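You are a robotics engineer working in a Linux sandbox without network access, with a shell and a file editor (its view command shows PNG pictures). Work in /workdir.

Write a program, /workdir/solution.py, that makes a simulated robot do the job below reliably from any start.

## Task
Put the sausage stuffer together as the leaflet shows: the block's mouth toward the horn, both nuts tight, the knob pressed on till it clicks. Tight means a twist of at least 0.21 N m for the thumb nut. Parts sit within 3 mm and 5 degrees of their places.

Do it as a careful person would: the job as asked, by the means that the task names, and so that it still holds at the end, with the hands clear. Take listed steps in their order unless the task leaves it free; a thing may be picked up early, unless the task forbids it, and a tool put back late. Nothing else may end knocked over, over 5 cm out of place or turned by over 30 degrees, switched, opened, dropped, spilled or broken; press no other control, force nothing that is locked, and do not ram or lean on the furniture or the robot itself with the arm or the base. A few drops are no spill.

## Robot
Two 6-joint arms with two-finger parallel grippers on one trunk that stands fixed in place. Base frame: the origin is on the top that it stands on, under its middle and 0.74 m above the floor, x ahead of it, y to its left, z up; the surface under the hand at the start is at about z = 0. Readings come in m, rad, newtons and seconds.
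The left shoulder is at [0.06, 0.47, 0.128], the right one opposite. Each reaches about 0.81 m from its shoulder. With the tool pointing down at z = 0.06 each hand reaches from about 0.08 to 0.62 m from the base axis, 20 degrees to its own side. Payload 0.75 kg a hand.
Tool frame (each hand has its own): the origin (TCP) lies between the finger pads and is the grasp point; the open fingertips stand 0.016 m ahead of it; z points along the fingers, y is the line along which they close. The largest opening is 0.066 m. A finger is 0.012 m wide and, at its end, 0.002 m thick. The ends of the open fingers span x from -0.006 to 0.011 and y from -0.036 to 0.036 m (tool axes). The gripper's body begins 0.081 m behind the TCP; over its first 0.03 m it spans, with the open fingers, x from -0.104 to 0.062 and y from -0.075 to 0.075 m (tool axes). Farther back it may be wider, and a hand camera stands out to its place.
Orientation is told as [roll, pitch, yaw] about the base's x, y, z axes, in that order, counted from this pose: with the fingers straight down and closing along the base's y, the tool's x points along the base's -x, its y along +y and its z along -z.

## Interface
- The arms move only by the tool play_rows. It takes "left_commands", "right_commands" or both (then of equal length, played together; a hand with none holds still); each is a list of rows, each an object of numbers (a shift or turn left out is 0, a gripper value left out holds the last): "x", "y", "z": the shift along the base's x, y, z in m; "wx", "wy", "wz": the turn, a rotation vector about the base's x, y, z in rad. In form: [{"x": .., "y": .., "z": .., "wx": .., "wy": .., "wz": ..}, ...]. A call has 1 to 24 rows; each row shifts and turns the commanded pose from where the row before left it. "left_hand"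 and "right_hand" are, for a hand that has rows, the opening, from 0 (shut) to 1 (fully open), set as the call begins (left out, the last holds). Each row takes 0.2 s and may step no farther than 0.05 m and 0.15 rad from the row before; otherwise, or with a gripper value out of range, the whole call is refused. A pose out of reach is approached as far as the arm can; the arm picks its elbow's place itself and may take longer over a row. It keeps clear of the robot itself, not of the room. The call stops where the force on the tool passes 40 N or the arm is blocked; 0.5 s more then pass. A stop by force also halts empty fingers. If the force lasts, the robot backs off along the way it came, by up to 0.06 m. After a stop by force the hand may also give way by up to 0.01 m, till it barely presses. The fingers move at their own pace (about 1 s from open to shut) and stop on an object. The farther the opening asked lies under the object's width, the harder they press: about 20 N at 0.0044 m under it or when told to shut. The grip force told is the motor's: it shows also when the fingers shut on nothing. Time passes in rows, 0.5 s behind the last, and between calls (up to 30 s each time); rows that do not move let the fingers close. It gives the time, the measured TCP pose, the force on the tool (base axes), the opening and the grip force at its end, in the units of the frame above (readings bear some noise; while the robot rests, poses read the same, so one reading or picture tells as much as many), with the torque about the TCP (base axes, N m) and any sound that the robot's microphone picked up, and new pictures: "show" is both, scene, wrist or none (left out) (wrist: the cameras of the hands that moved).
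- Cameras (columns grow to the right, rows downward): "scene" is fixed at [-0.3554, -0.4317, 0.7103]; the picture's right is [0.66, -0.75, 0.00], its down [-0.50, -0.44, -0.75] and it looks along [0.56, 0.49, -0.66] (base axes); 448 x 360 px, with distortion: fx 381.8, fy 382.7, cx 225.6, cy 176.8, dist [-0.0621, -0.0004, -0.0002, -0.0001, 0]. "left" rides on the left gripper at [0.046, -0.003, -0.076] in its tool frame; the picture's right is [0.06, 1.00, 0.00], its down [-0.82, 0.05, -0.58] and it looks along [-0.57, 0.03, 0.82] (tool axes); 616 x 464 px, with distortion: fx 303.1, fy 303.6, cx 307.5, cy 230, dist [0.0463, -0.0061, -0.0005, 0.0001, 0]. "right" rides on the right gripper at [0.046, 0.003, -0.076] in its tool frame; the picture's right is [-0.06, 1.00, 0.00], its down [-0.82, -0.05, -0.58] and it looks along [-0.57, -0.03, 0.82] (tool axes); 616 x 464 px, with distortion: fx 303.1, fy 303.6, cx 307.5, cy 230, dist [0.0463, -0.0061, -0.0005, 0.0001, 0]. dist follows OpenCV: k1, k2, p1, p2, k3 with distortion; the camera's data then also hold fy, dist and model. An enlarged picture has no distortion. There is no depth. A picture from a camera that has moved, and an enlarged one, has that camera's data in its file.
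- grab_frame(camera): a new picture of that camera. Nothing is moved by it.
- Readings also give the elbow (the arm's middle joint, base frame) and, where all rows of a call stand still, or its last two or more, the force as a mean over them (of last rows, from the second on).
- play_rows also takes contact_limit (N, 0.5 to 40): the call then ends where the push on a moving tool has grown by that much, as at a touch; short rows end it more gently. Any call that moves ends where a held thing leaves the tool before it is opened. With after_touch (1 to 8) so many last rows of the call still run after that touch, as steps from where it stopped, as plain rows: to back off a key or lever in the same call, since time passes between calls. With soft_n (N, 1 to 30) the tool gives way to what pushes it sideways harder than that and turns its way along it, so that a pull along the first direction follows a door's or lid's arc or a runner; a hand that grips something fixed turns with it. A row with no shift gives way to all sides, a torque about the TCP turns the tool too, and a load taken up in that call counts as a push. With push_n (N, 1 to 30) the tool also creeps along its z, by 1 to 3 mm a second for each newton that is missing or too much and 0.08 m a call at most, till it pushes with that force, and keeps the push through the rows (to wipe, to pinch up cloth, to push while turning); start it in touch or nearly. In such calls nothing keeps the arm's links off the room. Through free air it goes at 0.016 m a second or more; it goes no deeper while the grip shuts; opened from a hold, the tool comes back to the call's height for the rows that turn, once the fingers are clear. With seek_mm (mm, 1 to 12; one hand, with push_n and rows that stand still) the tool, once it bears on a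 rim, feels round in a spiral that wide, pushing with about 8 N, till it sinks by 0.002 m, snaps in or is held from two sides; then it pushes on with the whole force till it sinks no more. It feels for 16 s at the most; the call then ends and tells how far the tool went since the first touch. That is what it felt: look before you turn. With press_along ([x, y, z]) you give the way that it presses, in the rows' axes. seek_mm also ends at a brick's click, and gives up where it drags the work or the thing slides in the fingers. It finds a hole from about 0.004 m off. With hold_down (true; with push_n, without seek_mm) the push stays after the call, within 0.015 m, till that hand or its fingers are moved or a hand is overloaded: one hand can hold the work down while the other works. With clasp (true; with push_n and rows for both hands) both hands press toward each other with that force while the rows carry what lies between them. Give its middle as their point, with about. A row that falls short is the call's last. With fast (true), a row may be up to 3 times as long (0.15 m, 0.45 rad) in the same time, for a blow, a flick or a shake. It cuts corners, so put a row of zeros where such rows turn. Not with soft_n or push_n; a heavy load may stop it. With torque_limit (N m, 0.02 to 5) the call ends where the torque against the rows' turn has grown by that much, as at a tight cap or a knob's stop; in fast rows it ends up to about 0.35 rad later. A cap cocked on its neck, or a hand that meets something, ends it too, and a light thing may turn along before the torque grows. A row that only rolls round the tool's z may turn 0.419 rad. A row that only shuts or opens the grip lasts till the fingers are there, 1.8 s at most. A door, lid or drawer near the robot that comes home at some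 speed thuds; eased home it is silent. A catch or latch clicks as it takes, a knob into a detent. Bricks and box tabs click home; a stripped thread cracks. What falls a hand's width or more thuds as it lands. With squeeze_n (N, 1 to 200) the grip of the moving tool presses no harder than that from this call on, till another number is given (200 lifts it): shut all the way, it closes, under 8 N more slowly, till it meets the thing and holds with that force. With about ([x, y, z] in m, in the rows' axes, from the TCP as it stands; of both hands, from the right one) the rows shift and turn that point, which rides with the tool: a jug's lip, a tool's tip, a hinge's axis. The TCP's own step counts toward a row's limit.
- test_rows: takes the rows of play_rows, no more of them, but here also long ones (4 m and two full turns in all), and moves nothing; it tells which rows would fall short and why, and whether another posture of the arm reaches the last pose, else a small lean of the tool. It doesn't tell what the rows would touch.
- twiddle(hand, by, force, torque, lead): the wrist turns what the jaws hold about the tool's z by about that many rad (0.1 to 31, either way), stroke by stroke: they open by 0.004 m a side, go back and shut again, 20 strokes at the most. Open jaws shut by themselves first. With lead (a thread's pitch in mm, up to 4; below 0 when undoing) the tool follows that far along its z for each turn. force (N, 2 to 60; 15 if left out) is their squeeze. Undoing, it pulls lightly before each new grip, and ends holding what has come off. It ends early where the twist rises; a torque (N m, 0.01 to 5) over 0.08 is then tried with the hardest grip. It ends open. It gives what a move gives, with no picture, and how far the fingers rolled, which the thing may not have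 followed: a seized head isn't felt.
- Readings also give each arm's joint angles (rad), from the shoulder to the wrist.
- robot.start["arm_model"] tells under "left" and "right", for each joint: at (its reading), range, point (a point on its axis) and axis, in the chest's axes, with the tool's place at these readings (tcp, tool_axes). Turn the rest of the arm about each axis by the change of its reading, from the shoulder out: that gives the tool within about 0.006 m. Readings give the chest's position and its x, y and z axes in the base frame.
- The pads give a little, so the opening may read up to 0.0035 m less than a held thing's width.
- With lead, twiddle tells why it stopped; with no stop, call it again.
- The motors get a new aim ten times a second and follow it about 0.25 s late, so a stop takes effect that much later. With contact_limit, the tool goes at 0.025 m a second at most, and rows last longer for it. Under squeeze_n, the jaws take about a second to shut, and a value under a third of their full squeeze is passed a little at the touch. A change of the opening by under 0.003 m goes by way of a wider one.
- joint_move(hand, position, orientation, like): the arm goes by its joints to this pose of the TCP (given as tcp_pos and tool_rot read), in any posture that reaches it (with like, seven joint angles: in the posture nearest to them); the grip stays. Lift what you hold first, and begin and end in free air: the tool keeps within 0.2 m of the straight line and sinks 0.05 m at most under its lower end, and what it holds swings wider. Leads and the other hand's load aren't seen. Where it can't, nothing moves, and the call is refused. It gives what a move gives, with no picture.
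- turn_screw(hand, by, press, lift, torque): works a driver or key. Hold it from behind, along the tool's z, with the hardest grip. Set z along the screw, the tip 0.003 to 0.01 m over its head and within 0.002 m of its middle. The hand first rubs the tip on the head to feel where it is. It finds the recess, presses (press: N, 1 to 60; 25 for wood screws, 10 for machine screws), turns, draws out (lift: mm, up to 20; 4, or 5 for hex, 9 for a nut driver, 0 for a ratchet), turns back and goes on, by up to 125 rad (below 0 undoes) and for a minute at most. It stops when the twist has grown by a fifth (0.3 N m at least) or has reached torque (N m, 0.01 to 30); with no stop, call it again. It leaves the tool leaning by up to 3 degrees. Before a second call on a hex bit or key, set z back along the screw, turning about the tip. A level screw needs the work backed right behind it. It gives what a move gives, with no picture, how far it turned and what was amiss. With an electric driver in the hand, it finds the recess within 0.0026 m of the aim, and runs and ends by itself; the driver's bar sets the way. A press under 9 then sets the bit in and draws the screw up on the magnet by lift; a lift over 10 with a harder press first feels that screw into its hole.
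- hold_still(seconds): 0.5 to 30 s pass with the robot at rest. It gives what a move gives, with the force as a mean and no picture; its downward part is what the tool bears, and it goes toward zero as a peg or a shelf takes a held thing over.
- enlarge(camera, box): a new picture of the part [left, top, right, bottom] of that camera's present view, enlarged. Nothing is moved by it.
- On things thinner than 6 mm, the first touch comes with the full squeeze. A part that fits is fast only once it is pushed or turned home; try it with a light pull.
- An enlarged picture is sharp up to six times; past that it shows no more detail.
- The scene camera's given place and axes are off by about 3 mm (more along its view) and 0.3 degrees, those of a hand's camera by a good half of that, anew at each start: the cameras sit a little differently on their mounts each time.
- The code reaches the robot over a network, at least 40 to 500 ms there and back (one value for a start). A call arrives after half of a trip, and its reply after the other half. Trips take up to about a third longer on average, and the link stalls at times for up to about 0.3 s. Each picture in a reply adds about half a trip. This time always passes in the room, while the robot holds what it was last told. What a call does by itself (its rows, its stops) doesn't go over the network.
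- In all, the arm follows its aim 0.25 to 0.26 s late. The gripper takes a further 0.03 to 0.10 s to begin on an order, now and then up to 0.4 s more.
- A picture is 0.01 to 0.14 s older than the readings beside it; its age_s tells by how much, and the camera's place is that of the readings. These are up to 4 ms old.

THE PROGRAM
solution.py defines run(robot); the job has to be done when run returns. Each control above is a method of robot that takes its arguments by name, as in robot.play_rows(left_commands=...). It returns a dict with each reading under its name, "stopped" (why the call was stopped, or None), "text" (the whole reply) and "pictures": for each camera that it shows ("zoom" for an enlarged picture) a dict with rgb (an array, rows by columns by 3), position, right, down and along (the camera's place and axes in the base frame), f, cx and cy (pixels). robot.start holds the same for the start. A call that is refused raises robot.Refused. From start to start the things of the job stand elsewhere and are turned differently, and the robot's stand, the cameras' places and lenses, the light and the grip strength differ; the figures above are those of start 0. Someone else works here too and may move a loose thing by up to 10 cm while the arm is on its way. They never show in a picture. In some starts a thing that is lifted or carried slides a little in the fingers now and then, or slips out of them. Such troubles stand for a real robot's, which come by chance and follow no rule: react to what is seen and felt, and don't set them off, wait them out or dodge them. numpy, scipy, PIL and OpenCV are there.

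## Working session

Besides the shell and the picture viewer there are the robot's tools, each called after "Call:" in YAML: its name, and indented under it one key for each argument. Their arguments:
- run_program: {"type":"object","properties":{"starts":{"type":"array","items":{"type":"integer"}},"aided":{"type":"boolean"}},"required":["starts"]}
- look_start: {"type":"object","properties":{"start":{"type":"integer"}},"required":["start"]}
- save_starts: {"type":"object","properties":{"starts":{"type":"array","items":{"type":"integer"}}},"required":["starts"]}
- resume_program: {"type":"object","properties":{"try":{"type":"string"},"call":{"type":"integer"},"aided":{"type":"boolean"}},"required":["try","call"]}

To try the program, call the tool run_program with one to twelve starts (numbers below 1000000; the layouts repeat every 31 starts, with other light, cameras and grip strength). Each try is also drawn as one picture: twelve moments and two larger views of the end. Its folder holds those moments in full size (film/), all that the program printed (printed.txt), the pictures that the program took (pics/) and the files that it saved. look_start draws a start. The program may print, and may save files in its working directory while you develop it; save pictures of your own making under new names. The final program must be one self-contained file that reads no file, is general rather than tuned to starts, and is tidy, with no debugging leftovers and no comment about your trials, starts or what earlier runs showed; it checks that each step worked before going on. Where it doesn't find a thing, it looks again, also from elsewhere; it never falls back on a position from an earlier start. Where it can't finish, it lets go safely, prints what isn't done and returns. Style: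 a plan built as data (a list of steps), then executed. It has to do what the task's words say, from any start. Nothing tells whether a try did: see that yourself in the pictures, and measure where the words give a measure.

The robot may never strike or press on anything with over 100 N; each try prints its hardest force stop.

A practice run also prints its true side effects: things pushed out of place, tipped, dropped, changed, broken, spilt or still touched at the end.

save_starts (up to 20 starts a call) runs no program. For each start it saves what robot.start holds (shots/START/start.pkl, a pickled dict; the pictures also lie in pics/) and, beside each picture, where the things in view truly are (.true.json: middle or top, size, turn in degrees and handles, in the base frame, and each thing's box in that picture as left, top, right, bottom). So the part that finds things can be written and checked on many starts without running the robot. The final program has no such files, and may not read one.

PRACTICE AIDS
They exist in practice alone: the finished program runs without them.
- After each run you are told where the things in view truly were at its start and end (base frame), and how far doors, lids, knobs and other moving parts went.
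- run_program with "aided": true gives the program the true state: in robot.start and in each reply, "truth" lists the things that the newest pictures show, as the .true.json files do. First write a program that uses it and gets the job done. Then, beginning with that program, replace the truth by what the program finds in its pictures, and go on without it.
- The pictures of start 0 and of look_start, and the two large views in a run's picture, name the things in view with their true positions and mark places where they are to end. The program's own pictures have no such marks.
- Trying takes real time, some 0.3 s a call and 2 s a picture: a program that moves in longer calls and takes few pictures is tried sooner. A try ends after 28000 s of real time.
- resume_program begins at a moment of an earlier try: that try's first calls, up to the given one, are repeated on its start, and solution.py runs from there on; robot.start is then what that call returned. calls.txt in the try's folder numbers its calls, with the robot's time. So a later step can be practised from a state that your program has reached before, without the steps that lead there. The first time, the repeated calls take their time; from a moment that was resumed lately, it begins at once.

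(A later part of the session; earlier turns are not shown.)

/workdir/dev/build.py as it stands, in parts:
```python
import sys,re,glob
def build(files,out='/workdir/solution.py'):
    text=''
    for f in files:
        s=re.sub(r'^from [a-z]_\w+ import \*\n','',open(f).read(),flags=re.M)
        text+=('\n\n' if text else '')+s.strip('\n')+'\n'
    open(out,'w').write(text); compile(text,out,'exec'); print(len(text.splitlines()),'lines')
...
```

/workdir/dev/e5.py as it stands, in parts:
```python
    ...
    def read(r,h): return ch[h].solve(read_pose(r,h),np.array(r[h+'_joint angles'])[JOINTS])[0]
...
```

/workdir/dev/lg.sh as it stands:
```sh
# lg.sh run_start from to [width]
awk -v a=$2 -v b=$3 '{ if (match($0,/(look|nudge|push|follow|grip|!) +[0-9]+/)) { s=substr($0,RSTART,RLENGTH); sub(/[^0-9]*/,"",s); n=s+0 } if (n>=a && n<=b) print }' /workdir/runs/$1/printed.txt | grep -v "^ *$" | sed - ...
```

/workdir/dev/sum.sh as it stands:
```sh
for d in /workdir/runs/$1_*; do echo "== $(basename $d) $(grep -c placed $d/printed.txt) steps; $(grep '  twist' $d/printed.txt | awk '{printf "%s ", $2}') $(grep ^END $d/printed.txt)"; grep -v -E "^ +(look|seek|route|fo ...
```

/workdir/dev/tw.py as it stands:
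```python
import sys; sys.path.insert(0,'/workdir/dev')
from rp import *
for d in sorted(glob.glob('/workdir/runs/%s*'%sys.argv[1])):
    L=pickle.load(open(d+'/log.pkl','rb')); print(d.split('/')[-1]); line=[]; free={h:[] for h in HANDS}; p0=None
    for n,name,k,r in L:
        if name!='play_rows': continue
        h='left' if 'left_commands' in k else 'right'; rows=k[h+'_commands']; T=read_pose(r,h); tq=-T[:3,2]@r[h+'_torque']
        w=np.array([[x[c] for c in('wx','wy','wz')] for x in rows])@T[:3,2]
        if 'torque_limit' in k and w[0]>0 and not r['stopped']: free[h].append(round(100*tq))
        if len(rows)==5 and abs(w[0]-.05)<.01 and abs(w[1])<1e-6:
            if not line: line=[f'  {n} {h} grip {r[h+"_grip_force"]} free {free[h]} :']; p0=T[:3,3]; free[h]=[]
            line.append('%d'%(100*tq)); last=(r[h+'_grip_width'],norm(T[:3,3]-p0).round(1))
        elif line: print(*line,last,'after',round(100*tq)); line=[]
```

Call:
run_program:
  starts: [47,33,37,43,36,38]

```text
start 47: the program ran to its end; ended at 940 s after 678 calls; force stops 0; side effects: none; picture: runs/026_start47/film.png
truly, at the start (base frame, m): stuffer base middle [0.18, 0.046, 0.1], turned -95.0 degrees; outlet block middle [0.075, 0.215, 0.031], turned 0.0 degrees; stuffing horn middle [0.052, -0.23, 0.027], turned -2.0 degrees; stuffer barrel middle [0.202, 0.325, 0.06], turned -90.0 degrees; plunger middle [0.202, 0.215, 0.098], turned -90.0 degrees; barrel lid middle [0.08, 0.325, 0.023], turned -90.0 degrees; spacer sleeve middle [0.231, -0.169, 0.04], turned -92.0 degrees; spacer sleeve middle [0.229, -0.234, 0.04], turned -92.0 degrees; cross bar middle [0.107, -0.239, 0.024], turned -92.0 degrees; guide bush middle [0.226, -0.304, 0.021], turned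 -92.0 degrees; thumb nut middle [0.171, -0.166, 0.019], turned 88.0 degrees; thumb nut middle [0.169, -0.231, 0.019], turned 88.0 degrees; palm knob middle [0.163, -0.301, 0.031], turned 88.0 degrees; sausage stuffer leaflet middle [0.415, 0.051, 0.133], turned -86.0 degrees; fittings board middle [0.143, -0.24, 0.014], turned -92.0 degrees; blue dish cloth middle [0.331, -0.522, 0.019], its own corners [[0.221, -0.568, 0.006], [0.315, -0.485, 0.001], [0.454, -0.451, 0.001], [0.329, -0.576, 0.001]], 34% lying open
truly, at the end (base frame, m): stuffer base middle [0.18, 0.046, 0.1], turned -95.0 degrees; outlet block middle [0.199, 0.044, 0.037], turned -95.0 degrees; stuffing horn middle [0.133, 0.051, 0.035], turned -95.0 degrees; stuffer barrel middle [0.198, 0.043, 0.1], turned -126.0 degrees; plunger middle [0.198, 0.044, 0.146], turned -95.0 degrees; barrel lid middle [0.198, 0.044, 0.157], turned -80.0 degrees; spacer sleeve middle [0.204, 0.108, 0.14], turned 180.0 degrees; spacer sleeve middle [0.193, -0.02, 0.14], turned -82.0 degrees; cross bar middle [0.199, 0.044, 0.177], turned -95.0 degrees; guide bush middle [0.198, 0.044, 0.184], turned -40.0 degrees; thumb nut middle [0.205, 0.108, 0.192], turned 104.0 degrees; thumb nut middle [0.192, -0.02, 0.192], turned 15.0 degrees; palm knob middle [0.198, 0.044, 0.239], turned 98.0 degrees; sausage stuffer leaflet middle [0.415, 0.051, 0.133], turned -86.0 degrees; barrel board middle [0.14, 0.27, 0.005], turned -90.0 degrees; fittings board middle [0.143, -0.241, 0.014], turned -92.0 degrees

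start 33: the program ran to its end; ended at 996 s after 679 calls; force stops 0; side effects: none; picture: runs/026_start33/film.png
truly, at the start (base frame, m): stuffer base middle [0.139, -0.002, 0.1], turned -85.0 degrees; outlet block middle [0.075, 0.215, 0.031], turned 0.0 degrees; stuffing horn middle [0.06, -0.219, 0.027], turned -2.0 degrees; stuffer barrel middle [0.202, 0.325, 0.06], turned -90.0 degrees; plunger middle [0.202, 0.215, 0.098], turned -90.0 degrees; barrel lid middle [0.08, 0.325, 0.023], turned -90.0 degrees; spacer sleeve middle [0.24, -0.158, 0.04], turned -92.0 degrees; spacer sleeve middle [0.237, -0.223, 0.04], turned -92.0 degrees; cross bar middle [0.115, -0.228, 0.024], turned -92.0 degrees; guide bush middle [0.234, -0.293, 0.021], turned -92.0 degrees; thumb nut middle [0.18, -0.156, 0.019], turned 88.0 degrees; thumb nut middle [0.177, -0.221, 0.019], turned 88.0 degrees; palm knob middle [0.171, -0.29, 0.031], turned 88.0 degrees; red napkin middle [0.351, 0.559, 0.013], its own corners [[0.419, 0.543, 0.001], [0.426, 0.624, 0.011], [0.25, 0.539, 0.001], [0.358, 0.46, 0.002]], 35% lying open; blue dish cloth middle [0.331, -0.522, 0.019], its own corners [[0.221, -0.568, 0.006], [0.315, -0.485, 0.001], [0.454, -0.451, 0.001], [0.329, -0.577, 0.001]], 34% lying open; fittings board middle [0.151, -0.229, 0.014], turned -92.0 degrees
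truly, at the end (base frame, m): stuffer base middle [0.139, -0.001, 0.1], turned -85.0 degrees; outlet block middle [0.158, 0.0, 0.037], turned -85.0 degrees; stuffing horn middle [0.093, -0.006, 0.035], turned -85.0 degrees; stuffer barrel middle [0.158, 0.001, 0.1], turned -135.0 degrees; plunger middle [0.158, 0.001, 0.146], turned -100.0 degrees; barrel lid middle [0.158, 0.001, 0.157], turned -85.0 degrees; spacer sleeve middle [0.152, 0.064, 0.14], turned 124.0 degrees; spacer sleeve middle [0.164, -0.063, 0.14], turned -71.0 degrees; cross bar middle [0.158, 0.001, 0.177], turned -85.0 degrees; guide bush middle [0.158, 0.001, 0.184], turned -40.0 degrees; thumb nut middle [0.152, 0.064, 0.192], turned 43.0 degrees; thumb nut middle [0.163, -0.064, 0.192], turned 12.0 degrees; palm knob middle [0.158, 0.001, 0.239], turned 108.0 degrees; fittings board middle [0.151, -0.23, 0.014], turned -92.0 degrees; sausage stuffer leaflet middle [0.408, 0.006, 0.133], turned -94.0 degrees; barrel board middle [0.14, 0.27, 0.005], turned -90.0 degrees

start 37: the program ran to its end; ended at 985 s after 699 calls; force stops 0; side effects: none; picture: runs/026_start37/film.png
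truly, at the start (base frame, m): stuffer base middle [0.196, 0.043, 0.1], turned -81.0 degrees; outlet block middle [0.075, 0.215, 0.031], turned 0.0 degrees; stuffing horn middle [0.064, -0.233, 0.027], turned 4.0 degrees; stuffer barrel middle [0.202, 0.325, 0.06], turned -90.0 degrees; plunger middle [0.202, 0.215, 0.098], turned -90.0 degrees; barrel lid middle [0.08, 0.325, 0.023], turned -90.0 degrees; spacer sleeve middle [0.236, -0.152, 0.04], turned -86.0 degrees; spacer sleeve middle [0.24, -0.217, 0.04], turned -86.0 degrees; cross bar middle [0.12, -0.235, 0.024], turned -86.0 degrees; guide bush middle [0.245, -0.287, 0.021], turned -86.0 degrees; thumb nut middle [0.176, -0.156, 0.019], turned 94.0 degrees; thumb nut middle [0.18, -0.221, 0.019], turned 94.0 degrees; palm knob middle [0.182, -0.291, 0.031], turned 94.0 degrees; sausage stuffer leaflet middle [0.413, 0.033, 0.133], turned -92.0 degrees; fittings board middle [0.156, -0.233, 0.014], turned -86.0 degrees; blue dish cloth middle [0.331, -0.522, 0.019], its own corners [[0.221, -0.568, 0.006], [0.315, -0.485, 0.001], [0.454, -0.451, 0.001], [0.329, -0.577, 0.001]], 34% lying open
truly, at the end (base frame, m): stuffer base middle [0.197, 0.043, 0.1], turned -82.0 degrees; outlet block middle [0.216, 0.046, 0.037], turned -82.0 degrees; stuffing horn middle [0.15, 0.037, 0.035], turned -82.0 degrees; stuffer barrel middle [0.216, 0.046, 0.1], turned -130.0 degrees; plunger middle [0.217, 0.047, 0.146], turned -96.0 degrees; barrel lid middle [0.217, 0.046, 0.157], turned 128.0 degrees; spacer sleeve middle [0.206, 0.109, 0.14], turned 9.0 degrees; spacer sleeve middle [0.225, -0.017, 0.14], turned -77.0 degrees; cross bar middle [0.216, 0.047, 0.177], turned 98.0 degrees; guide bush middle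 [0.217, 0.046, 0.184], turned -17.0 degrees; thumb nut middle [0.206, 0.109, 0.192], turned 108.0 degrees; thumb nut middle [0.225, -0.017, 0.192], turned 81.0 degrees; palm knob middle [0.217, 0.047, 0.239], turned 107.0 degrees; sausage stuffer leaflet middle [0.413, 0.033, 0.133], turned -92.0 degrees; barrel board middle [0.14, 0.27, 0.005], turned -90.0 degrees; fittings board middle [0.156, -0.233, 0.014], turned -86.0 degrees

start 43: the program ran to its end; ended at 1019 s after 672 calls; force stops 0; side effects: none; picture: runs/026_start43/film.png
truly, at the start (base frame, m): stuffer base middle [0.16, 0.027, 0.1], turned -70.0 degrees; outlet block middle [0.075, 0.215, 0.031], turned 0.0 degrees; stuffing horn middle [0.073, -0.214, 0.027], turned -6.0 degrees; stuffer barrel middle [0.202, 0.325, 0.06], turned -90.0 degrees; plunger middle [0.202, 0.215, 0.098], turned -90.0 degrees; barrel lid middle [0.08, 0.325, 0.023], turned -90.0 degrees; spacer sleeve middle [0.256, -0.165, 0.04], turned -96.0 degrees; spacer sleeve middle [0.249, -0.229, 0.04], turned -96.0 degrees; cross bar middle [0.128, -0.226, 0.024], turned -96.0 degrees; guide bush middle [0.242, -0.299, 0.021], turned -96.0 degrees; thumb nut middle [0.196, -0.158, 0.019], turned 84.0 degrees; thumb nut middle [0.189, -0.223, 0.019], turned 84.0 degrees; palm knob middle [0.179, -0.292, 0.031], turned 84.0 degrees; sausage stuffer leaflet middle [0.411, 0.037, 0.133], turned -89.0 degrees; fittings board middle [0.163, -0.23, 0.014], turned -96.0 degrees; barrel board middle [0.14, 0.27, 0.005], turned -90.0 degrees
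truly, at the end (base frame, m): stuffer base middle [0.161, 0.027, 0.1], turned -69.0 degrees; outlet block middle [0.179, 0.034, 0.037], turned -69.0 degrees; stuffing horn middle [0.117, 0.011, 0.035], turned -69.0 degrees; stuffer barrel middle [0.18, 0.034, 0.1], turned -130.0 degrees; plunger middle [0.18, 0.035, 0.146], turned -99.0 degrees; barrel lid middle [0.18, 0.034, 0.157], turned -84.0 degrees; spacer sleeve middle [0.156, 0.094, 0.14], turned 136.0 degrees; spacer sleeve middle [0.202, -0.026, 0.14], turned -75.0 degrees; cross bar middle [0.179, 0.035, 0.177], turned 111.0 degrees; guide bush middle [0.179, 0.034, 0.184], turned -18.0 degrees; thumb nut middle [0.156, 0.094, 0.192], turned 84.0 degrees; thumb nut middle [0.202, -0.026, 0.192], turned 67.0 degrees; palm knob middle [0.18, 0.035, 0.239], turned 105.0 degrees; sausage stuffer leaflet middle [0.411, 0.037, 0.133], turned -89.0 degrees; fittings board middle [0.163, -0.23, 0.014], turned -96.0 degrees; barrel board middle [0.14, 0.27, 0.005], turned -90.0 degrees

start 36: the program ran to its end; ended at 1093 s after 676 calls; force stops 0; side effects: none; picture: runs/026_start36/film.png
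truly, at the start (base frame, m): stuffer base middle [0.165, 0.033, 0.1], turned -92.0 degrees; outlet block middle [0.075, 0.215, 0.031], turned 0.0 degrees; stuffing horn middle [0.065, -0.246, 0.027], turned 5.0 degrees; stuffer barrel middle [0.202, 0.325, 0.06], turned -90.0 degrees; plunger middle [0.202, 0.215, 0.098], turned -90.0 degrees; barrel lid middle [0.08, 0.325, 0.023], turned -90.0 degrees; spacer sleeve middle [0.236, -0.163, 0.04], turned -85.0 degrees; spacer sleeve middle [0.241, -0.228, 0.04], turned -85.0 degrees; cross bar middle [0.121, -0.247, 0.024], turned -85.0 degrees; guide bush middle [0.247, -0.297, 0.021], turned -85.0 degrees; thumb nut middle [0.176, -0.168, 0.019], turned 95.0 degrees; thumb nut middle [0.181, -0.233, 0.019], turned 95.0 degrees; palm knob middle [0.184, -0.303, 0.031], turned 95.0 degrees; sausage stuffer leaflet middle [0.422, 0.014, 0.133], turned -85.0 degrees; fittings board middle [0.157, -0.245, 0.014], turned -85.0 degrees; barrel board middle [0.14, 0.27, 0.005], turned -90.0 degrees
truly, at the end (base frame, m): stuffer base middle [0.165, 0.033, 0.1], turned -92.0 degrees; outlet block middle [0.184, 0.033, 0.037], turned -92.0 degrees; stuffing horn middle [0.117, 0.036, 0.035], turned -92.0 degrees; stuffer barrel middle [0.184, 0.033, 0.1], turned -104.0 degrees; plunger middle [0.184, 0.034, 0.146], turned -107.0 degrees; barrel lid middle [0.184, 0.034, 0.157], turned -91.0 degrees; spacer sleeve middle [0.186, 0.097, 0.14], turned 76.0 degrees; spacer sleeve middle [0.181, -0.031, 0.14], turned -71.0 degrees; cross bar middle [0.185, 0.033, 0.177], turned -92.0 degrees; guide bush middle [0.184, 0.034, 0.184], turned -48.0 degrees; thumb nut middle [0.186, 0.096, 0.192], turned 26.0 degrees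; thumb nut middle [0.181, -0.031, 0.192], turned 84.0 degrees; palm knob middle [0.184, 0.034, 0.239], turned 122.0 degrees; sausage stuffer leaflet middle [0.422, 0.014, 0.133], turned -85.0 degrees; fittings board middle [0.156, -0.246, 0.014], turned -85.0 degrees; barrel board middle [0.14, 0.27, 0.005], turned -90.0 degrees

start 38: the program ran to its end; ended at 1259 s after 775 calls; force stops 0; side effects: none; picture: runs/026_start38/film.png
truly, at the start (base frame, m): stuffer base middle [0.152, 0.044, 0.1], turned -93.0 degrees; outlet block middle [0.075, 0.215, 0.031], turned 0.0 degrees; stuffing horn middle [0.056, -0.243, 0.027], turned 4.0 degrees; stuffer barrel middle [0.202, 0.325, 0.06], turned -90.0 degrees; plunger middle [0.202, 0.215, 0.098], turned -90.0 degrees; barrel lid middle [0.08, 0.325, 0.023], turned -90.0 degrees; spacer sleeve middle [0.228, -0.162, 0.04], turned -86.0 degrees; spacer sleeve middle [0.233, -0.227, 0.04], turned -86.0 degrees; cross bar middle [0.113, -0.245, 0.024], turned -86.0 degrees; guide bush middle [0.238, -0.297, 0.021], turned -86.0 degrees; thumb nut middle [0.168, -0.166, 0.019], turned 94.0 degrees; thumb nut middle [0.173, -0.231, 0.019], turned 94.0 degrees; palm knob middle [0.175, -0.301, 0.031], turned 94.0 degrees; sausage stuffer leaflet middle [0.402, 0.033, 0.133], turned -87.0 degrees; barrel board middle [0.14, 0.27, 0.005], turned -90.0 degrees; fittings board middle [0.149, -0.243, 0.014], turned -86.0 degrees
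truly, at the end (base frame, m): stuffer base middle [0.152, 0.044, 0.1], turned -93.0 degrees; outlet block middle [0.171, 0.043, 0.037], turned -93.0 degrees; stuffing horn middle [0.105, 0.047, 0.035], turned -93.0 degrees; stuffer barrel middle [0.171, 0.042, 0.1], turned -100.0 degrees; plunger middle [0.172, 0.043, 0.146], turned -108.0 degrees; barrel lid middle [0.171, 0.043, 0.157], turned -78.0 degrees; spacer sleeve middle [0.175, 0.107, 0.14], turned -49.0 degrees; spacer sleeve middle [0.168, -0.02, 0.14], turned -63.0 degrees; cross bar middle [0.172, 0.043, 0.177], turned -93.0 degrees; guide bush middle [0.172, 0.043, 0.184], turned 42.0 degrees; thumb nut middle [0.174, 0.107, 0.192], turned 102.0 degrees; thumb nut middle [0.167, -0.021, 0.192], turned 82.0 degrees; palm knob middle [0.172, 0.043, 0.239], turned 106.0 degrees; sausage stuffer leaflet middle [0.402, 0.033, 0.133], turned -87.0 degrees; barrel board middle [0.14, 0.27, 0.005], turned -90.0 degrees; fittings board middle [0.148, -0.244, 0.014], turned -86.0 degrees
```

```bash
cd /workdir; bash dev/sum.sh 026 150 14; python3 dev/tw.py 026 | cut -c1-200 | head -30; grep -c "snap" runs/026_*/printed.txt
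```

```text
== 026_start33 14 steps; 0.38 0.37  END t 992.2 cpu 245
== 026_start36 14 steps; 0.41 0.39  END t 1088.0 cpu 231
== 026_start37 14 steps; 0.4 0.42  END t 982.8 cpu 249
press knob: the knob is no longer where it was
== 026_start38 14 steps; 0.41 0.39  END t 1256.0 cpu 404
      ! 351 play_rows ['heard: thud', 'stopped in row 14 (right hand): the held thing left the tool; the commanded pose is now the measured one'] 
fit bush: the bush has slipped out of the fingers
    identify True bush [0.7 -0.1 -0.7 298.1 -95.6 24.2]
  RELOCATE 140 [0.0 0.0 13.0] open 38.8 goal 6 [-1.0 -0.0 0.0 248.9 -262.2 24.9] right tries 1 cpu 5
    identify True bush [-1.0 0.0 0.0 249.5 -269.5 25.6]
== 026_start43 14 steps; 0.38 0.37  END t 1015.8 cpu 230
== 026_start47 14 steps; 0.41 0.38  END t 938.4 cpu 239
026_start33
  480 right grip 22.9 free [5, 3, 2, 3, 7, 5, 6, 3] : 24 22 10 15 14 19 27 30 36 38 (0.0298, np.float64(0.3)) after -7
  625 left grip 22.6 free [2, 1, 9, 6, 5, 2, 7, 4] : 25 27 23 20 4 10 9 18 28 33 41 (0.0296, np.float64(0.3)) after -9
026_start36
  487 right grip 32.9 free [3, 3, 3, 2, 2, 5, 5, 2] : 20 27 15 22 24 20 26 33 36 45 (0.0294, np.float64(0.5)) after -8
  626 left grip 32.6 free [2, 7, -1, -2, 1, -1, 5] : 23 30 29 34 43 (0.0294, np.float64(0.2)) after -5
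026_start37
  490 right grip 32.9 free [-5, 2, 2, 3, 3, 4, 1, 0] : 24 32 32 28 30 25 39 39 (0.0295, np.float64(0.8)) after -7
  632 left grip 33.1 free [5, 5, 5, 2, -1, 5, 4, 5] : 25 27 30 38 45 (0.0298, np.float64(0.2)) after -4
026_start38
  584 right grip 22.1 free [5, 5, 5, 2, 1, 5, 4, 2] : 10 14 12 12 18 21 28 27 28 31 40 41 (0.0296, np.float64(0.6)) after -10
  728 left grip 21.8 free [4, 5, 4, 6, 1, 7, 5] : 18 23 27 36 42 (0.0296, np.float64(0.3)) after -8
026_start43
  484 right grip 33.0 free [9, 2, 6, -2, 3, 5, 4, 6] : 26 25 33 42 (0.0295, np.float64(0.2)) after -8
  623 left grip 33.5 free [4, 8, 3, 3, 3, 5, 7, 4] : 23 27 34 22 22 27 34 39 (0.0294, np.float64(0.6)) after -6
026_start47
  483 right grip 32.1 free [6, 3, 5, 6, 5, 9, 6, 5] : 14 15 12 24 29 32 32 41 41 (0.0295, np.float64(0.3)) after -8
  631 left grip 31.9 free [7, 7, 3, 3, 3, 8, 6, 4] : 25 33 35 40 (0.0295, np.float64(0.2)) after -5
runs/026_start33/printed.txt:1
runs/026_start36/printed.txt:1
runs/026_start37/printed.txt:1
runs/026_start38/printed.txt:1
runs/026_start43/printed.txt:1
runs/026_start47/printed.txt:1
```

```bash
cd /workdir && cat dev/build.py && python3 dev/build.py src/*.py && sed -n 1,205p solution.py && awk 'length>120{print FILENAME": "FNR": "length}' solution.py && python3 - <<'EOF'
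import ast,re,collections
s=open('/workdir/solution.py').read(); t=ast.parse(s)
words=collections.Counter(re.findall(r'[A-Za-z_]\w*',re.sub(r'""".*?"""','',s,flags=re.S)))
for n in ast.walk(t):
    if isinstance(n,(ast.FunctionDef,ast.ClassDef)) and words[n.name]<2: print('unused def',n.name)
    if isinstance(n,ast.Name) and isinstance(n.ctx,ast.Store) and words[n.id]<2: print('unused name',n.id,n.lineno)
    if isinstance(n,ast.Attribute) and isinstance(n.ctx,ast.Store) and words[n.attr]<2: print('unused attr',n.attr,n.lineno)
    if isinstance(n,ast.FunctionDef):
        loads={m.id for m in ast.walk(n) if isinstance(m,ast.Name) and isinstance(m.ctx,ast.Load)}
        for m in ast.walk(n):
            if isinstance(m,ast.Name) and isinstance(m.ctx,ast.Store) and m.id not in loads and m.id!='_': print('unused local',n.name,m.id)
        for a in n.args.args:
            if a.arg not in loads and a.arg not in('self','_'): print('unused arg',n.name,a.arg)
EOF
```

```text
import sys,re,glob
def build(files,out='/workdir/solution.py'):
    text=''
    for f in files:
        s=re.sub(r'^from [a-z]_\w+ import \*\n','',open(f).read(),flags=re.M)
        text+=('\n\n' if text else '')+s.strip('\n')+'\n'
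    open(out,'w').write(text); compile(text,out,'exec'); print(len(text.splitlines()),'lines')
if __name__=='__main__': build(sys.argv[1:])
2345 lines
import contextlib
import functools
import itertools
from typing import NamedTuple

import cv2
import numpy as np
from scipy.ndimage import gaussian_filter1d
from scipy.spatial import ConvexHull
from scipy.spatial.transform import Rotation

# ---------------------------------------------------------------------------------------------
# Poses (4 x 4 matrices or stacks of them; lengths are in mm throughout, angles in rad)
# ---------------------------------------------------------------------------------------------

DEG = np.pi / 180
X, Y, Z = np.eye(3)


def norm(v):
    return np.linalg.norm(v, axis=-1)


def unit(v):
    return v / (norm(v)[..., None] + 1e-12)


def dot(a, b):
    return np.einsum('...i,...i->...', a, b)


def wrap(angle, period=2 * np.pi):
    return (angle + period / 2) % period - period / 2


def pose(position=(0, 0, 0), turn=(0, 0, 0)):
    stack = np.shape(turn)[:-1]
    T = np.zeros(np.broadcast_shapes(np.shape(position)[:-1], stack) + (4, 4))
    T[..., :3, :3] = Rotation.from_rotvec(np.reshape(turn, (-1, 3))).as_matrix().reshape(stack + (3, 3))
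    T[..., :3, 3], T[..., 3, 3] = position, 1
    return T


def turned(axis, angle):
    return pose(turn=np.multiply.outer(angle, axis))


def lifted(T, height):
    return pose(np.multiply.outer(height, Z)) @ T


def swing(start, end):
    """The smallest turn that takes one direction to another."""
    axis = np.cross(start, end)
    return unit(axis) * np.arctan2(norm(axis), dot(start, end))[..., None]


def inverse(T):
    return np.linalg.inv(T)


def apply(T, points):
    shift = T[:3, 3] if T.ndim == 2 else T[..., None, :3, 3]
    return np.asarray(points, float) @ np.swapaxes(T[..., :3, :3], -1, -2) + shift


def difference(A, B):
    """Shift and turn, in base axes, that take pose B to pose A."""
    return np.r_[A[:3, 3] - B[:3, 3], Rotation.from_matrix(A[:3, :3] @ B[:3, :3].T).as_rotvec()]


def moved(T, step):
    """Pose T after a shift and a turn about its own origin, both in base axes."""
    out = pose(turn=step[..., 3:]) @ T
    out[..., :3, 3] = T[..., :3, 3] + step[..., :3]
    return out


def bearing(v):
    return np.arctan2(v[..., 1], v[..., 0])


def twists(T):
    """Base-frame twists (columns) of small shifts along and turns about the axes of T."""
    R = T[:3, :3]
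    return np.block([[R, np.cross(T[:3, 3], R.T).T], [np.zeros((3, 3)), R]])


# ---------------------------------------------------------------------------------------------
# Shapes: sampled edges for matching, convex bodies for hiding and clearance
# ---------------------------------------------------------------------------------------------

ANY, RED, DARK, WHITE, LIGHT = range(5)

# Mix of log r, g, b that is higher on a material than on what lies around it.
TONES = np.array([[0, 0, 0], [1, -1, 0], [-.9, 0, .2], [-.5, 0, 1], [.7, 0, 0]])


def spaced(start, end, spacing):
    return np.linspace(start, end, int(abs(end - start) / spacing) + 2)


def circle(radius, z, count=8):
    return [(radius * np.cos(a), radius * np.sin(a), z) for a in np.arange(count) * 2 * np.pi / count]


class Cylinder:
    """Upright cylinder; with a bore it is a tube."""

    def __init__(self, at, radius, low, high, bore=0.):
        self.at, self.radius, self.low, self.high, self.bore = np.array(at), radius, low, high, bore

    def crossed(self, eye, rays, slack):
        """Which of the segments from eye to eye + ray pass deeper than slack through the body."""
        rise = np.where(np.abs(rays[:, 2]) < 1e-6, 1e-6, rays[:, 2])
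        ends = np.array([(z - eye[2]) / rise for z in (self.low + slack, self.high - slack)])
        offset, flat = eye[:2] - self.at, rays[:, :2]
        length = dot(flat, flat) + 1e-9
        middle = -(flat @ offset) / length
        miss = offset @ offset - middle ** 2 * length
        outer = np.sqrt(np.maximum((self.radius - slack) ** 2 - miss, 0) / length)
        first = np.maximum(np.maximum(ends.min(0), middle - outer), 0)
        last = np.minimum(np.minimum(ends.max(0), middle + outer), 1)
        if not self.bore:
            return first < last
        inner = np.sqrt(np.maximum((self.bore + slack) ** 2 - miss, 0) / length)
        return (first < last) & ((first < middle - inner) | (last > middle + inner))

    def distance(self, points):
        r = np.linalg.norm(points[:, :2] - self.at, axis=1)
        side = np.maximum(r - self.radius, self.bore - r) if self.bore else r - self.radius
        end = np.maximum(self.low - points[:, 2], points[:, 2] - self.high)
        return np.where((side > 0) & (end > 0), np.hypot(side, end), np.maximum(side, end))

    def surface(self, spacing):
        rings = [(self.radius, z) for z in spaced(self.low, self.high, spacing)]
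        rings += [(r, z) for r in spaced(self.bore, self.radius, spacing)[:-1] for z in (self.low, self.high)]
        return np.vstack([circle(r, z, int(2 * np.pi * r / spacing) + 3) for r, z in rings]) + [*self.at, 0]


class Hull:
    """Convex hull of some corner points."""

    def __init__(self, corners):
        self.corners = np.array(corners, float)
        planes = np.unique(ConvexHull(self.corners).equations.round(5), axis=0)
        self.normals, self.offsets = planes[:, :3], planes[:, 3]

    def crossed(self, eye, rays, slack):
        slope = rays @ self.normals.T + 1e-9
        cut = -(self.normals @ eye + self.offsets + np.reshape(slack, (-1, 1))) / slope
        first = np.where(slope < 0, cut, 0).max(1)
        last = np.where(slope > 0, cut, 1).min(1)
        return np.maximum(first, 0) < np.minimum(last, 1)

    def distance(self, points):
        return (self.normals @ points.T + self.offsets[:, None]).max(0)

    def surface(self, spacing):
        points, inner = [], []
        for face in self.corners[ConvexHull(self.corners).simplices]:
            count = int(norm(face - np.roll(face, 1, 0)).max() / spacing) + 1
            mix = np.array([(a, b, count - a - b) for a in range(count + 1) for b in range(count + 1 - a)])
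            points.append(mix @ face / count)
            inner.append(np.count_nonzero(mix, axis=1))
        points = np.vstack(points)[np.argsort(np.concatenate(inner))]
        return points[np.unique(points // (.8 * spacing), axis=0, return_index=True)[1]]


def box(x, y, z):
    return Hull([(a, b, c) for a in x for b in y for c in z])


class Shape:
    """A rigid body. Each edge sample has a point, a tangent, the normals of its two faces, a
    rounding radius, its length, a tone, and whether it also shows when both faces are seen."""
    SPACING = 1.37

    def __init__(self, period=0., grain=7):
        """The shape looks the same after a turn by period about z; with 0 it is round."""
        self.samples, self.pins = np.zeros((0, 16)), np.zeros((0, 4))
        self.bodies, self.grain = [], grain
        self.period, self.spindle = period, None if period else Z

    @property
    def axis(self):
        return Z if self.spindle is None else self.spindle

    def middle(self):
        return (self.samples[:, :3].min(0) + self.samples[:, :3].max(0)) / 2

    def skin(self):
        return np.vstack([body.surface(self.grain) for body in self.bodies])

    def edge(self, points, tangent, first, second, length, tone, rounding=0., crease=False):
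        rows = np.zeros((len(points), 16))
        for i, column in enumerate((points, tangent, first, second)):
            rows[:, 3 * i:3 * i + 3] = column
        rows[:, 12], rows[:, 13], rows[:, 14], rows[:, 15] = rounding, length, tone, crease
        self.samples = np.vstack([self.samples, rows])

    def fractions(self, length):
        count = int(length / self.SPACING) + 1
solution.py: 1421: 121
unused def run
unused def __getitem__
unused def __len__
unused attr __dict__ 709
```

```bash
cd /workdir && sed -n 205,450p solution.py; bash dev/lg.sh 026_start37 640 672 170
```

```text
        count = int(length / self.SPACING) + 1
        return (np.arange(count) + .5) / count, length / count

    def line(self, start, end, first, second, tone, **how):
        start, span = np.array(start, float), np.subtract(end, start)
        along, length = self.fractions(np.linalg.norm(span))
        self.edge(start + along[:, None] * span, unit(span), first, second, length, tone, **how)

    def ring(self, at, radius, z, first, second, tone, arc=(0, 2 * np.pi), **how):
        """A level circle or arc; the faces' normals are given as (outward, upward)."""
        outside = radius + how.get('rounding', 0)
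        along, length = self.fractions(outside * abs(arc[1] - arc[0]))
        angle = arc[0] + along * (arc[1] - arc[0])
        out = np.c_[np.cos(angle), np.sin(angle), 0 * angle]
        normals = [unit(n[0] * out + n[1] * Z) for n in (first, second)]
        self.edge(np.r_[at, z] + radius * out, np.cross(Z, out), *normals, length, tone, **how)

    def flanks(self, at, start, end, tone):
        """The two outlines of an upright cylinder or slim cone between two (radius, z)."""
        along, length = self.fractions(end[1] - start[1])
        radius, z = (np.array(start) + along[:, None] * np.subtract(end, start)).T
        for way in (Z, -Z):
            self.edge(np.r_[at, 0] + z[:, None] * Z, way, 0, 0, length, tone, rounding=radius)

    def drum(self, radius, low, high, tone, at=(0, 0), bore=0., foot=True, crease=False):
        self.flanks(at, (radius, low), (radius, high), tone)
        self.ring(at, radius, high, (0, 1), (1, 0), tone, crease=crease)
        if foot:
            self.ring(at, radius, low, (0, -1), (1, 0), tone, crease=crease)
        self.bodies.append(Cylinder(at, radius, low, high, bore))

    def pin(self, radius, low, high, bevel, at=(0, 0)):
        """A steel rod with a bevelled tip. Being thin, it is also kept as a row of balls."""
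        self.pins = np.vstack([self.pins, [(*at, z, radius) for z in spaced(low, high - radius, 15)]])
        self.flanks(at, (radius, low), (radius, high - bevel), ANY)
        self.ring(at, radius, high - bevel, (1, 1), (1, 0), ANY)
        self.ring(at, radius - bevel, high, (0, 1), (1, 1), ANY)
        self.bodies.append(Cylinder(at, radius, low, high - bevel))

    def hole(self, radius, z, tone=LIGHT, at=(0, 0), up=1):
        self.ring(at, radius, z, (0, up), (-1, 0), tone, crease=True)

    def brick(self, x, y, z, tone, rounding=0., crease=False, foot=True):
        """An axis-parallel box between the given bounds."""
        bounds = np.array([x, y, z], float) + [rounding, -rounding]
        for i, j, k in ((0, 1, 2), (1, 0, 2), (2, 0, 1)):
            for a, b in ((0, 0), (0, 1), (1, 0), (1, 1)):
                if foot or k != 2 or b:
                    ends = np.zeros((2, 3))
                    ends[:, i], ends[:, j], ends[:, k] = bounds[i], bounds[j, a], bounds[k, b]
                    self.line(*ends, (2 * a - 1) * np.eye(3)[j], (2 * b - 1) * np.eye(3)[k], tone,
                              rounding=rounding, crease=crease)
        self.bodies.append(box(x, y, z))

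    def include(self, other, T):
        """Take over the edges of another shape, placed at T."""
        rows = other.samples.copy()
        rows[:, :12] = (rows[:, :12].reshape(-1, 3) @ T[:3, :3].T).reshape(-1, 12)
        rows[:, :3] += T[:3, 3]
        self.samples = np.vstack([self.samples, rows])

    def outline(self, eye, chosen=None):
        """Index, point, outward direction and tone of the samples that face an eye point."""
        rows = self.samples if chosen is None else self.samples[chosen]
        core, tangent, first, second = (rows[:, i:i + 3] for i in (0, 3, 6, 9))
        rounding = rows[:, 12]
        sight = eye - core
        sight -= dot(sight, tangent)[:, None] * tangent
        facing = (dot(first, sight) > rounding).astype(int) + (dot(second, sight) > rounding)
        ratio = (rounding / (np.linalg.norm(sight, axis=1) + 1e-9))[:, None]
        smooth = ~first.any(1)
        side = np.cross(tangent, unit(sight))
        side[dot(side, first + second) < 0] *= -1
        outward = side * np.sqrt(np.maximum(1 - ratio ** 2, 0)) + unit(sight) * ratio
        shown = (smooth & (ratio[:, 0] < .8)) | (facing == 1) | ((facing == 2) & (rows[:, 15] > 0))
        index = np.flatnonzero(shown | (chosen is not None))
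        tone = np.where((facing == 2) & (rows[:, 14] != LIGHT), ANY, rows[:, 14]).astype(int)
        inward = (facing == 2) & (dot(outward, second - dot(second, first)[:, None] * first) < 0)
        outward[inward] *= -1
        return index, (core + rounding[:, None] * outward)[index], outward[index], tone[index]

    def hides(self, eye, points, slack):
        hidden = np.zeros(len(points), bool)
        for body in self.bodies:
            hidden |= body.crossed(eye, points - eye, slack)
        return hidden

    def distance(self, points):
        return np.min([body.distance(points) for body in self.bodies], axis=0)


# ---------------------------------------------------------------------------------------------
# The kit and the robot. The base's frame lies under its pocket, x along the posts, horn to -y
# ---------------------------------------------------------------------------------------------

BOARD = 10.
PLATE = 16.
POST = 64.
POST_TOP = 197.8
HIGH = POST_TOP + 10
ROD_TOP = 175.
AXIS = (0, 0)
PEGGED = ('sleeve', 'bush', 'nut')


def base_shape():
    shape = Shape(2 * np.pi)
    fillet = 3.5
    corners = [(73, 43, 12, 0, 1), (-73, 43, 12, 1, 2), (-73, -28, 12, 2, 3), (-32, -46, -6, 1, 0),
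               (-16, -82, 10, 2, 3), (16, -82, 10, 3, 4), (32, -46, -6, 2, 1), (73, -28, 12, 3, 4)]
    for z, up in ((16 - fillet, 1), (fillet + .6, -1)):
        for (x, y, radius, begin, end), following in zip(corners, corners[1:] + corners[:1]):
            arc = np.array([begin, end]) * np.pi / 2
            shape.ring((x, y), abs(radius - fillet), z, (0, up), (np.sign(radius), 0), RED, arc,
                       rounding=fillet)
            out = np.sign(radius) * np.array([np.cos(arc[1]), np.sin(arc[1]), 0])
            shape.line([x, y, z] + (radius - fillet) * out,
                       [*following[:2], z] + (following[2] - fillet) * out, up * Z, out, RED,
                       rounding=fillet)
    shape.bodies += [box((-81, 81), (-36, 51), (0, 15)), box((-23, 23), (-89, 0), (0, 15))]
    for side in (-1, 1):
        at = (side * POST, 0)
        shape.flanks(at, (9, 35), (9, 109), ANY)
        shape.ring(at, 9, 109, (0, 1), (1, 0), ANY, crease=True)
        shape.bodies.append(Cylinder(at, 9, 16, 109))
        shape.pin(4, 109, POST_TOP, 1.3, at)
        for front, back, half in ((-37, -29, 18), (-86, -78, 16.5)):
            x = side * half
            shape.line((x, front, 16), (x, front, 43), -Y, side * X, ANY)
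            shape.line((x, back, 16), (x, back, 43), Y, side * X, ANY)
            shape.line((x, front, 43), (x, back, 43), Z, side * X, ANY, crease=True)
            shape.bodies.append(box((x, x - 7 * side), (front, back), (16, 43)))
    return shape


def block_shape():
    shape = Shape(2 * np.pi)
    shape.brick((-23, 23), (-23, 23), (0, 33.7), WHITE, rounding=2)
    shape.bodies = [box((-22.2, 22.2), (-22.2, 22.2), (1, 33)), Cylinder(AXIS, 12, 33, 41)]
    shape.hole(8.9, 41.8)
    mouth = Shape()
    mouth.ring(AXIS, 9.4, 0, (0, 1), (-.01, 1), LIGHT, crease=True)
    shape.include(mouth, pose((0, -23, 18), X * np.pi / 2))
    return shape


def horn_shape():
    """The frame lies in the middle of the flange's face; the tube points to -y."""
    upright = Shape()
    upright.drum(13.4, 0, 4.1, ANY, crease=True)
    profile = [(9.5, 4.1), (9.5, 20), (8, 45), (8, 85)]
    for start, end in zip(profile, profile[1:]):
        upright.flanks(AXIS, start, end, ANY)
    upright.ring(AXIS, 8, 85, (0, 1), (1, 0), ANY, crease=True)
    shape = Shape(2 * np.pi)
    shape.spindle = Y
    shape.include(upright, turned(X, np.pi / 2))
    for piece in ([(13.4, 0), (13.4, 4.1)], profile[:3], profile[2:]):
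        shape.bodies.append(Hull([(radius * np.cos(angle), -y, radius * np.sin(angle))
                                  for radius, y in piece for angle in np.arange(12) * 30 * DEG]))
    return shape


def barrel_shape():
    shape = Shape()
    shape.drum(38.15, .5, 99.4, ANY, bore=35.6, crease=True)
    shape.hole(35.1, 98.6, ANY)
    shape.hole(14.95, 3.5, ANY)
    shape.hole(14.95, .5, ANY, up=-1)
    shape.bodies.append(Cylinder(AXIS, 37, .5, 3.5, bore=15))
    return shape


def plunger_shape():
    shape = Shape()
    shape.drum(34.25, 1, 19.8, WHITE)
    for z, way in ((7.4, .01), (12.3, -.01)):
        shape.ring(AXIS, 34.25, z, (1, 0), (1, way), ANY, crease=True)
    shape.pin(6, 19.8, ROD_TOP, 1.8)
    return shape


def lid_shape():
    shape = Shape()
    shape.drum(38.3, 5.8, 9.5, DARK, bore=6.5)
    shape.drum(15.6, 9.5, 25.4, ANY, bore=6.5, foot=False, crease=True)
    shape.drum(34, .5, 5.8, ANY, bore=6.5)
    shape.hole(6.85, 25.4)
    shape.hole(6.85, .5, up=-1)
    return shape


def sleeve_shape():
    shape = Shape()
    shape.drum(8.85, .3, 60.5, DARK)
    shape.hole(4.55, 60.5)
    shape.hole(4.55, .3, up=-1)
    return shape


def bar_shape():
    shape = Shape(np.pi)
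    shape.brick((-79.8, 79.8), (-16.8, 16.8), (.3, 11.9), RED)
    for x, radius in ((-POST, 4.9), (0, 10.65), (POST, 4.9)):
        shape.hole(radius, 11.9, ANY, (x, 0))
    return shape


def bush_shape():
    shape = Shape()
    shape.drum(14.9, 11, 21.9, ANY, crease=True)
    shape.drum(9.9, .5, 11, ANY, crease=True)
    shape.hole(6.6, 21.9, ANY)
    shape.hole(6.6, .5, ANY, up=-1)
    return shape


def nut_shape():
    shape = Shape()
    shape.drum(15.7, 5, 17.7, DARK)
    shape.drum(8, .3, 5, ANY, crease=True)
    shape.hole(4.5, 17.7)
    shape.hole(4.5, .3, up=-1)
    return shape


def knob_shape():
    shape = Shape()
    shape.flanks(AXIS, (16, 1), (16, 17), ANY)
    shape.flanks(AXIS, (21.85, 22.5), (21.85, 32), ANY)
    shape.ring(AXIS, 16, .5, (0, -1), (1, 0), ANY)
    shape.ring(AXIS, 21.85, 22.5, (.7, -1), (1, 0), ANY)
    shape.ring(AXIS, 17.85, 32, (.8, 1), (1, 0), ANY, rounding=4)
    shape.ring(AXIS, 12, 41.3, (0, 1), (1, 1), ANY)
    shape.hole(6.5, .5, ANY, up=-1)
    shape.bodies += [Cylinder(AXIS, 16, .5, 38), Cylinder(AXIS, 21.6, 22.5, 32), Cylinder(AXIS, 12, 38, 41.3)]
    return shape


def leaflet_shape():
    sheet, slope = Shape(), turned(X, -30 * DEG)
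    sheet.brick((-210, 210), (0, 2), (0, 305), WHITE)
    shape = Shape(2 * np.pi)
    shape.include(sheet, slope)
    shape.bodies.append(Hull([*apply(slope, sheet.bodies[0].corners), (-210, 300, 0), (210, 300, 0)]))
    return shape
look 640 s base 88/192 block 82/13 barrel 87/64 plunger 85/24 lid 74/14 horn 85/50 sleeve 1 99/18 sleeve 2 87/12 bar 79/85 bush 79/43 nut 1 73/46 nut 2 63/42
look 643 lrs base 99/26,-,11/2 barrel -,-,90/1 plunger -,99/62,90/48 lid 99/34,90/33,75/27 sleeve 2 -,-,88/24 bar 72/66,86/74,92/96 bush 67/21,75/91,85/90 nut 1 -,87/68,9
gap 0.2 in tool [-2.0 -0.3 51.8]
placed nut 2 [-63.4 0.0 181.7]
CHECKPOINT 13 call 643 t 903.5
STEP 13 press knob
look 644 s base 73/64 block 99/4 barrel 76/22 plunger 69/8 lid 66/4 horn 48/17 sleeve 1 88/6 sleeve 2 68/4 bar 78/28 bush 85/15 nut 1 77/15 nut 2 81/13
route left 25 gap 21.8 to [81.0 146.8 269.2]
follow 645 err [-0.1 -0.8 0.1 -0.8 0.5 0.7] w 66.0
look 647 l base 76/71 block 31/3 barrel 76/85 plunger 91/22 lid 50/10 horn 98/2 sleeve 1 78/14 sleeve 2 99/28 bar 91/65 bush 78/34 nut 1 57/31 nut 2 72/40
grasp tilt -20 [0.0 -0.0 28.0] open 62 goal 0  right tries 0
route right 37 gap 22.0 to [177.2 -299.4 86.0]
follow 648 err [0.3 0.9 0.9 0.3 -0.4 0.1] w 62.0
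seek knob 0.15 [0.0 0.0 0.0 0.0 0.0 0.0]
look 650 r base 78/69 barrel 63/37 lid 82/1 sleeve 1 86/28 knob 6/110
press knob: the knob is no longer where it was
grip 652 62.0 62.0 0.0
look 653 s base 90/187 block 79/13 barrel 84/68 plunger 86/24 lid 71/14 horn 84/50 sleeve 1 99/18 sleeve 2 94/12 bar 82/86 bush 83/44 nut 1 72/46 nut 2 65/42
seek knob 0.07 [0.0 0.0 0.0 0.0 0.0 0.0]
look 656 rls base 69/69,-,45/3 barrel 66/37,-,99/1 plunger -,99/26,96/6 lid 78/1,-,74/27 sleeve 1 83/28,99/11,- sleeve 2 -,-,99/22 bar -,98/76,92/84 bush -,77/98,91/77 nu
seek knob 0.1 [0.0 0.0 0.0 0.0 0.0 0.0]
look 659 rls base 66/69,-,- barrel 65/37,-,- plunger -,99/50,88/22 lid 80/1,-,92/15 sleeve 1 86/28,-,- sleeve 2 -,-,96/19 bar -,99/24,91/77 bush -,86/68,89/85 nut 1 -,78/
route right 46 gap -139.7 to [247.0 -253.3 258.7]
follow 661 err [1.0 -0.2 -0.6 0.0 0.1 0.0] w 66.0
look 662 r 
look 663 r 
look 664 s base 75/62 block 99/4 barrel 74/23 plunger 74/8 lid 63/4 horn 47/17 sleeve 1 87/6 sleeve 2 67/4 bar 83/28 bush 86/15 nut 1 78/15 nut 2 82/14
route left 2 gap 22.0 to [81.1 146.8 269.2]
follow 665 err [-0.2 -0.9 0.3 -0.1 -0.2 -0.1] w 66.0
look 666 l base 70/70 block 11/3 barrel 73/85 plunger 96/23 lid 46/10 horn 99/1 sleeve 1 79/14 sleeve 2 99/28 bar 87/64 bush 78/34 nut 1 58/31 nut 2 73/40
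grasp tilt -20 [0.0 -0.0 28.0] open 62 goal 0  right tries 1
route right 30 gap 22.0 to [212.9 -223.7 85.7]
follow 667 err [1.3 0.7 1.7 0.3 -0.5 0.2] w 62.0
seek knob 0.85 [0.4 -0.3 0.1 0.0 -0.0 -0.0]
look 669 r base 82/71 barrel 37/33 lid 95/3 sleeve 1 68/38
follow 670 err [0.1 -0.1 -0.2 -0.2 0.2 -0.2] w 62.0
seek knob 0.83 [-0.3 -0.1 -0.1 0.0 0.0 -0.0]
look 671 r base 69/71 barrel 84/24
grip 672 0 42.2 32.9
```

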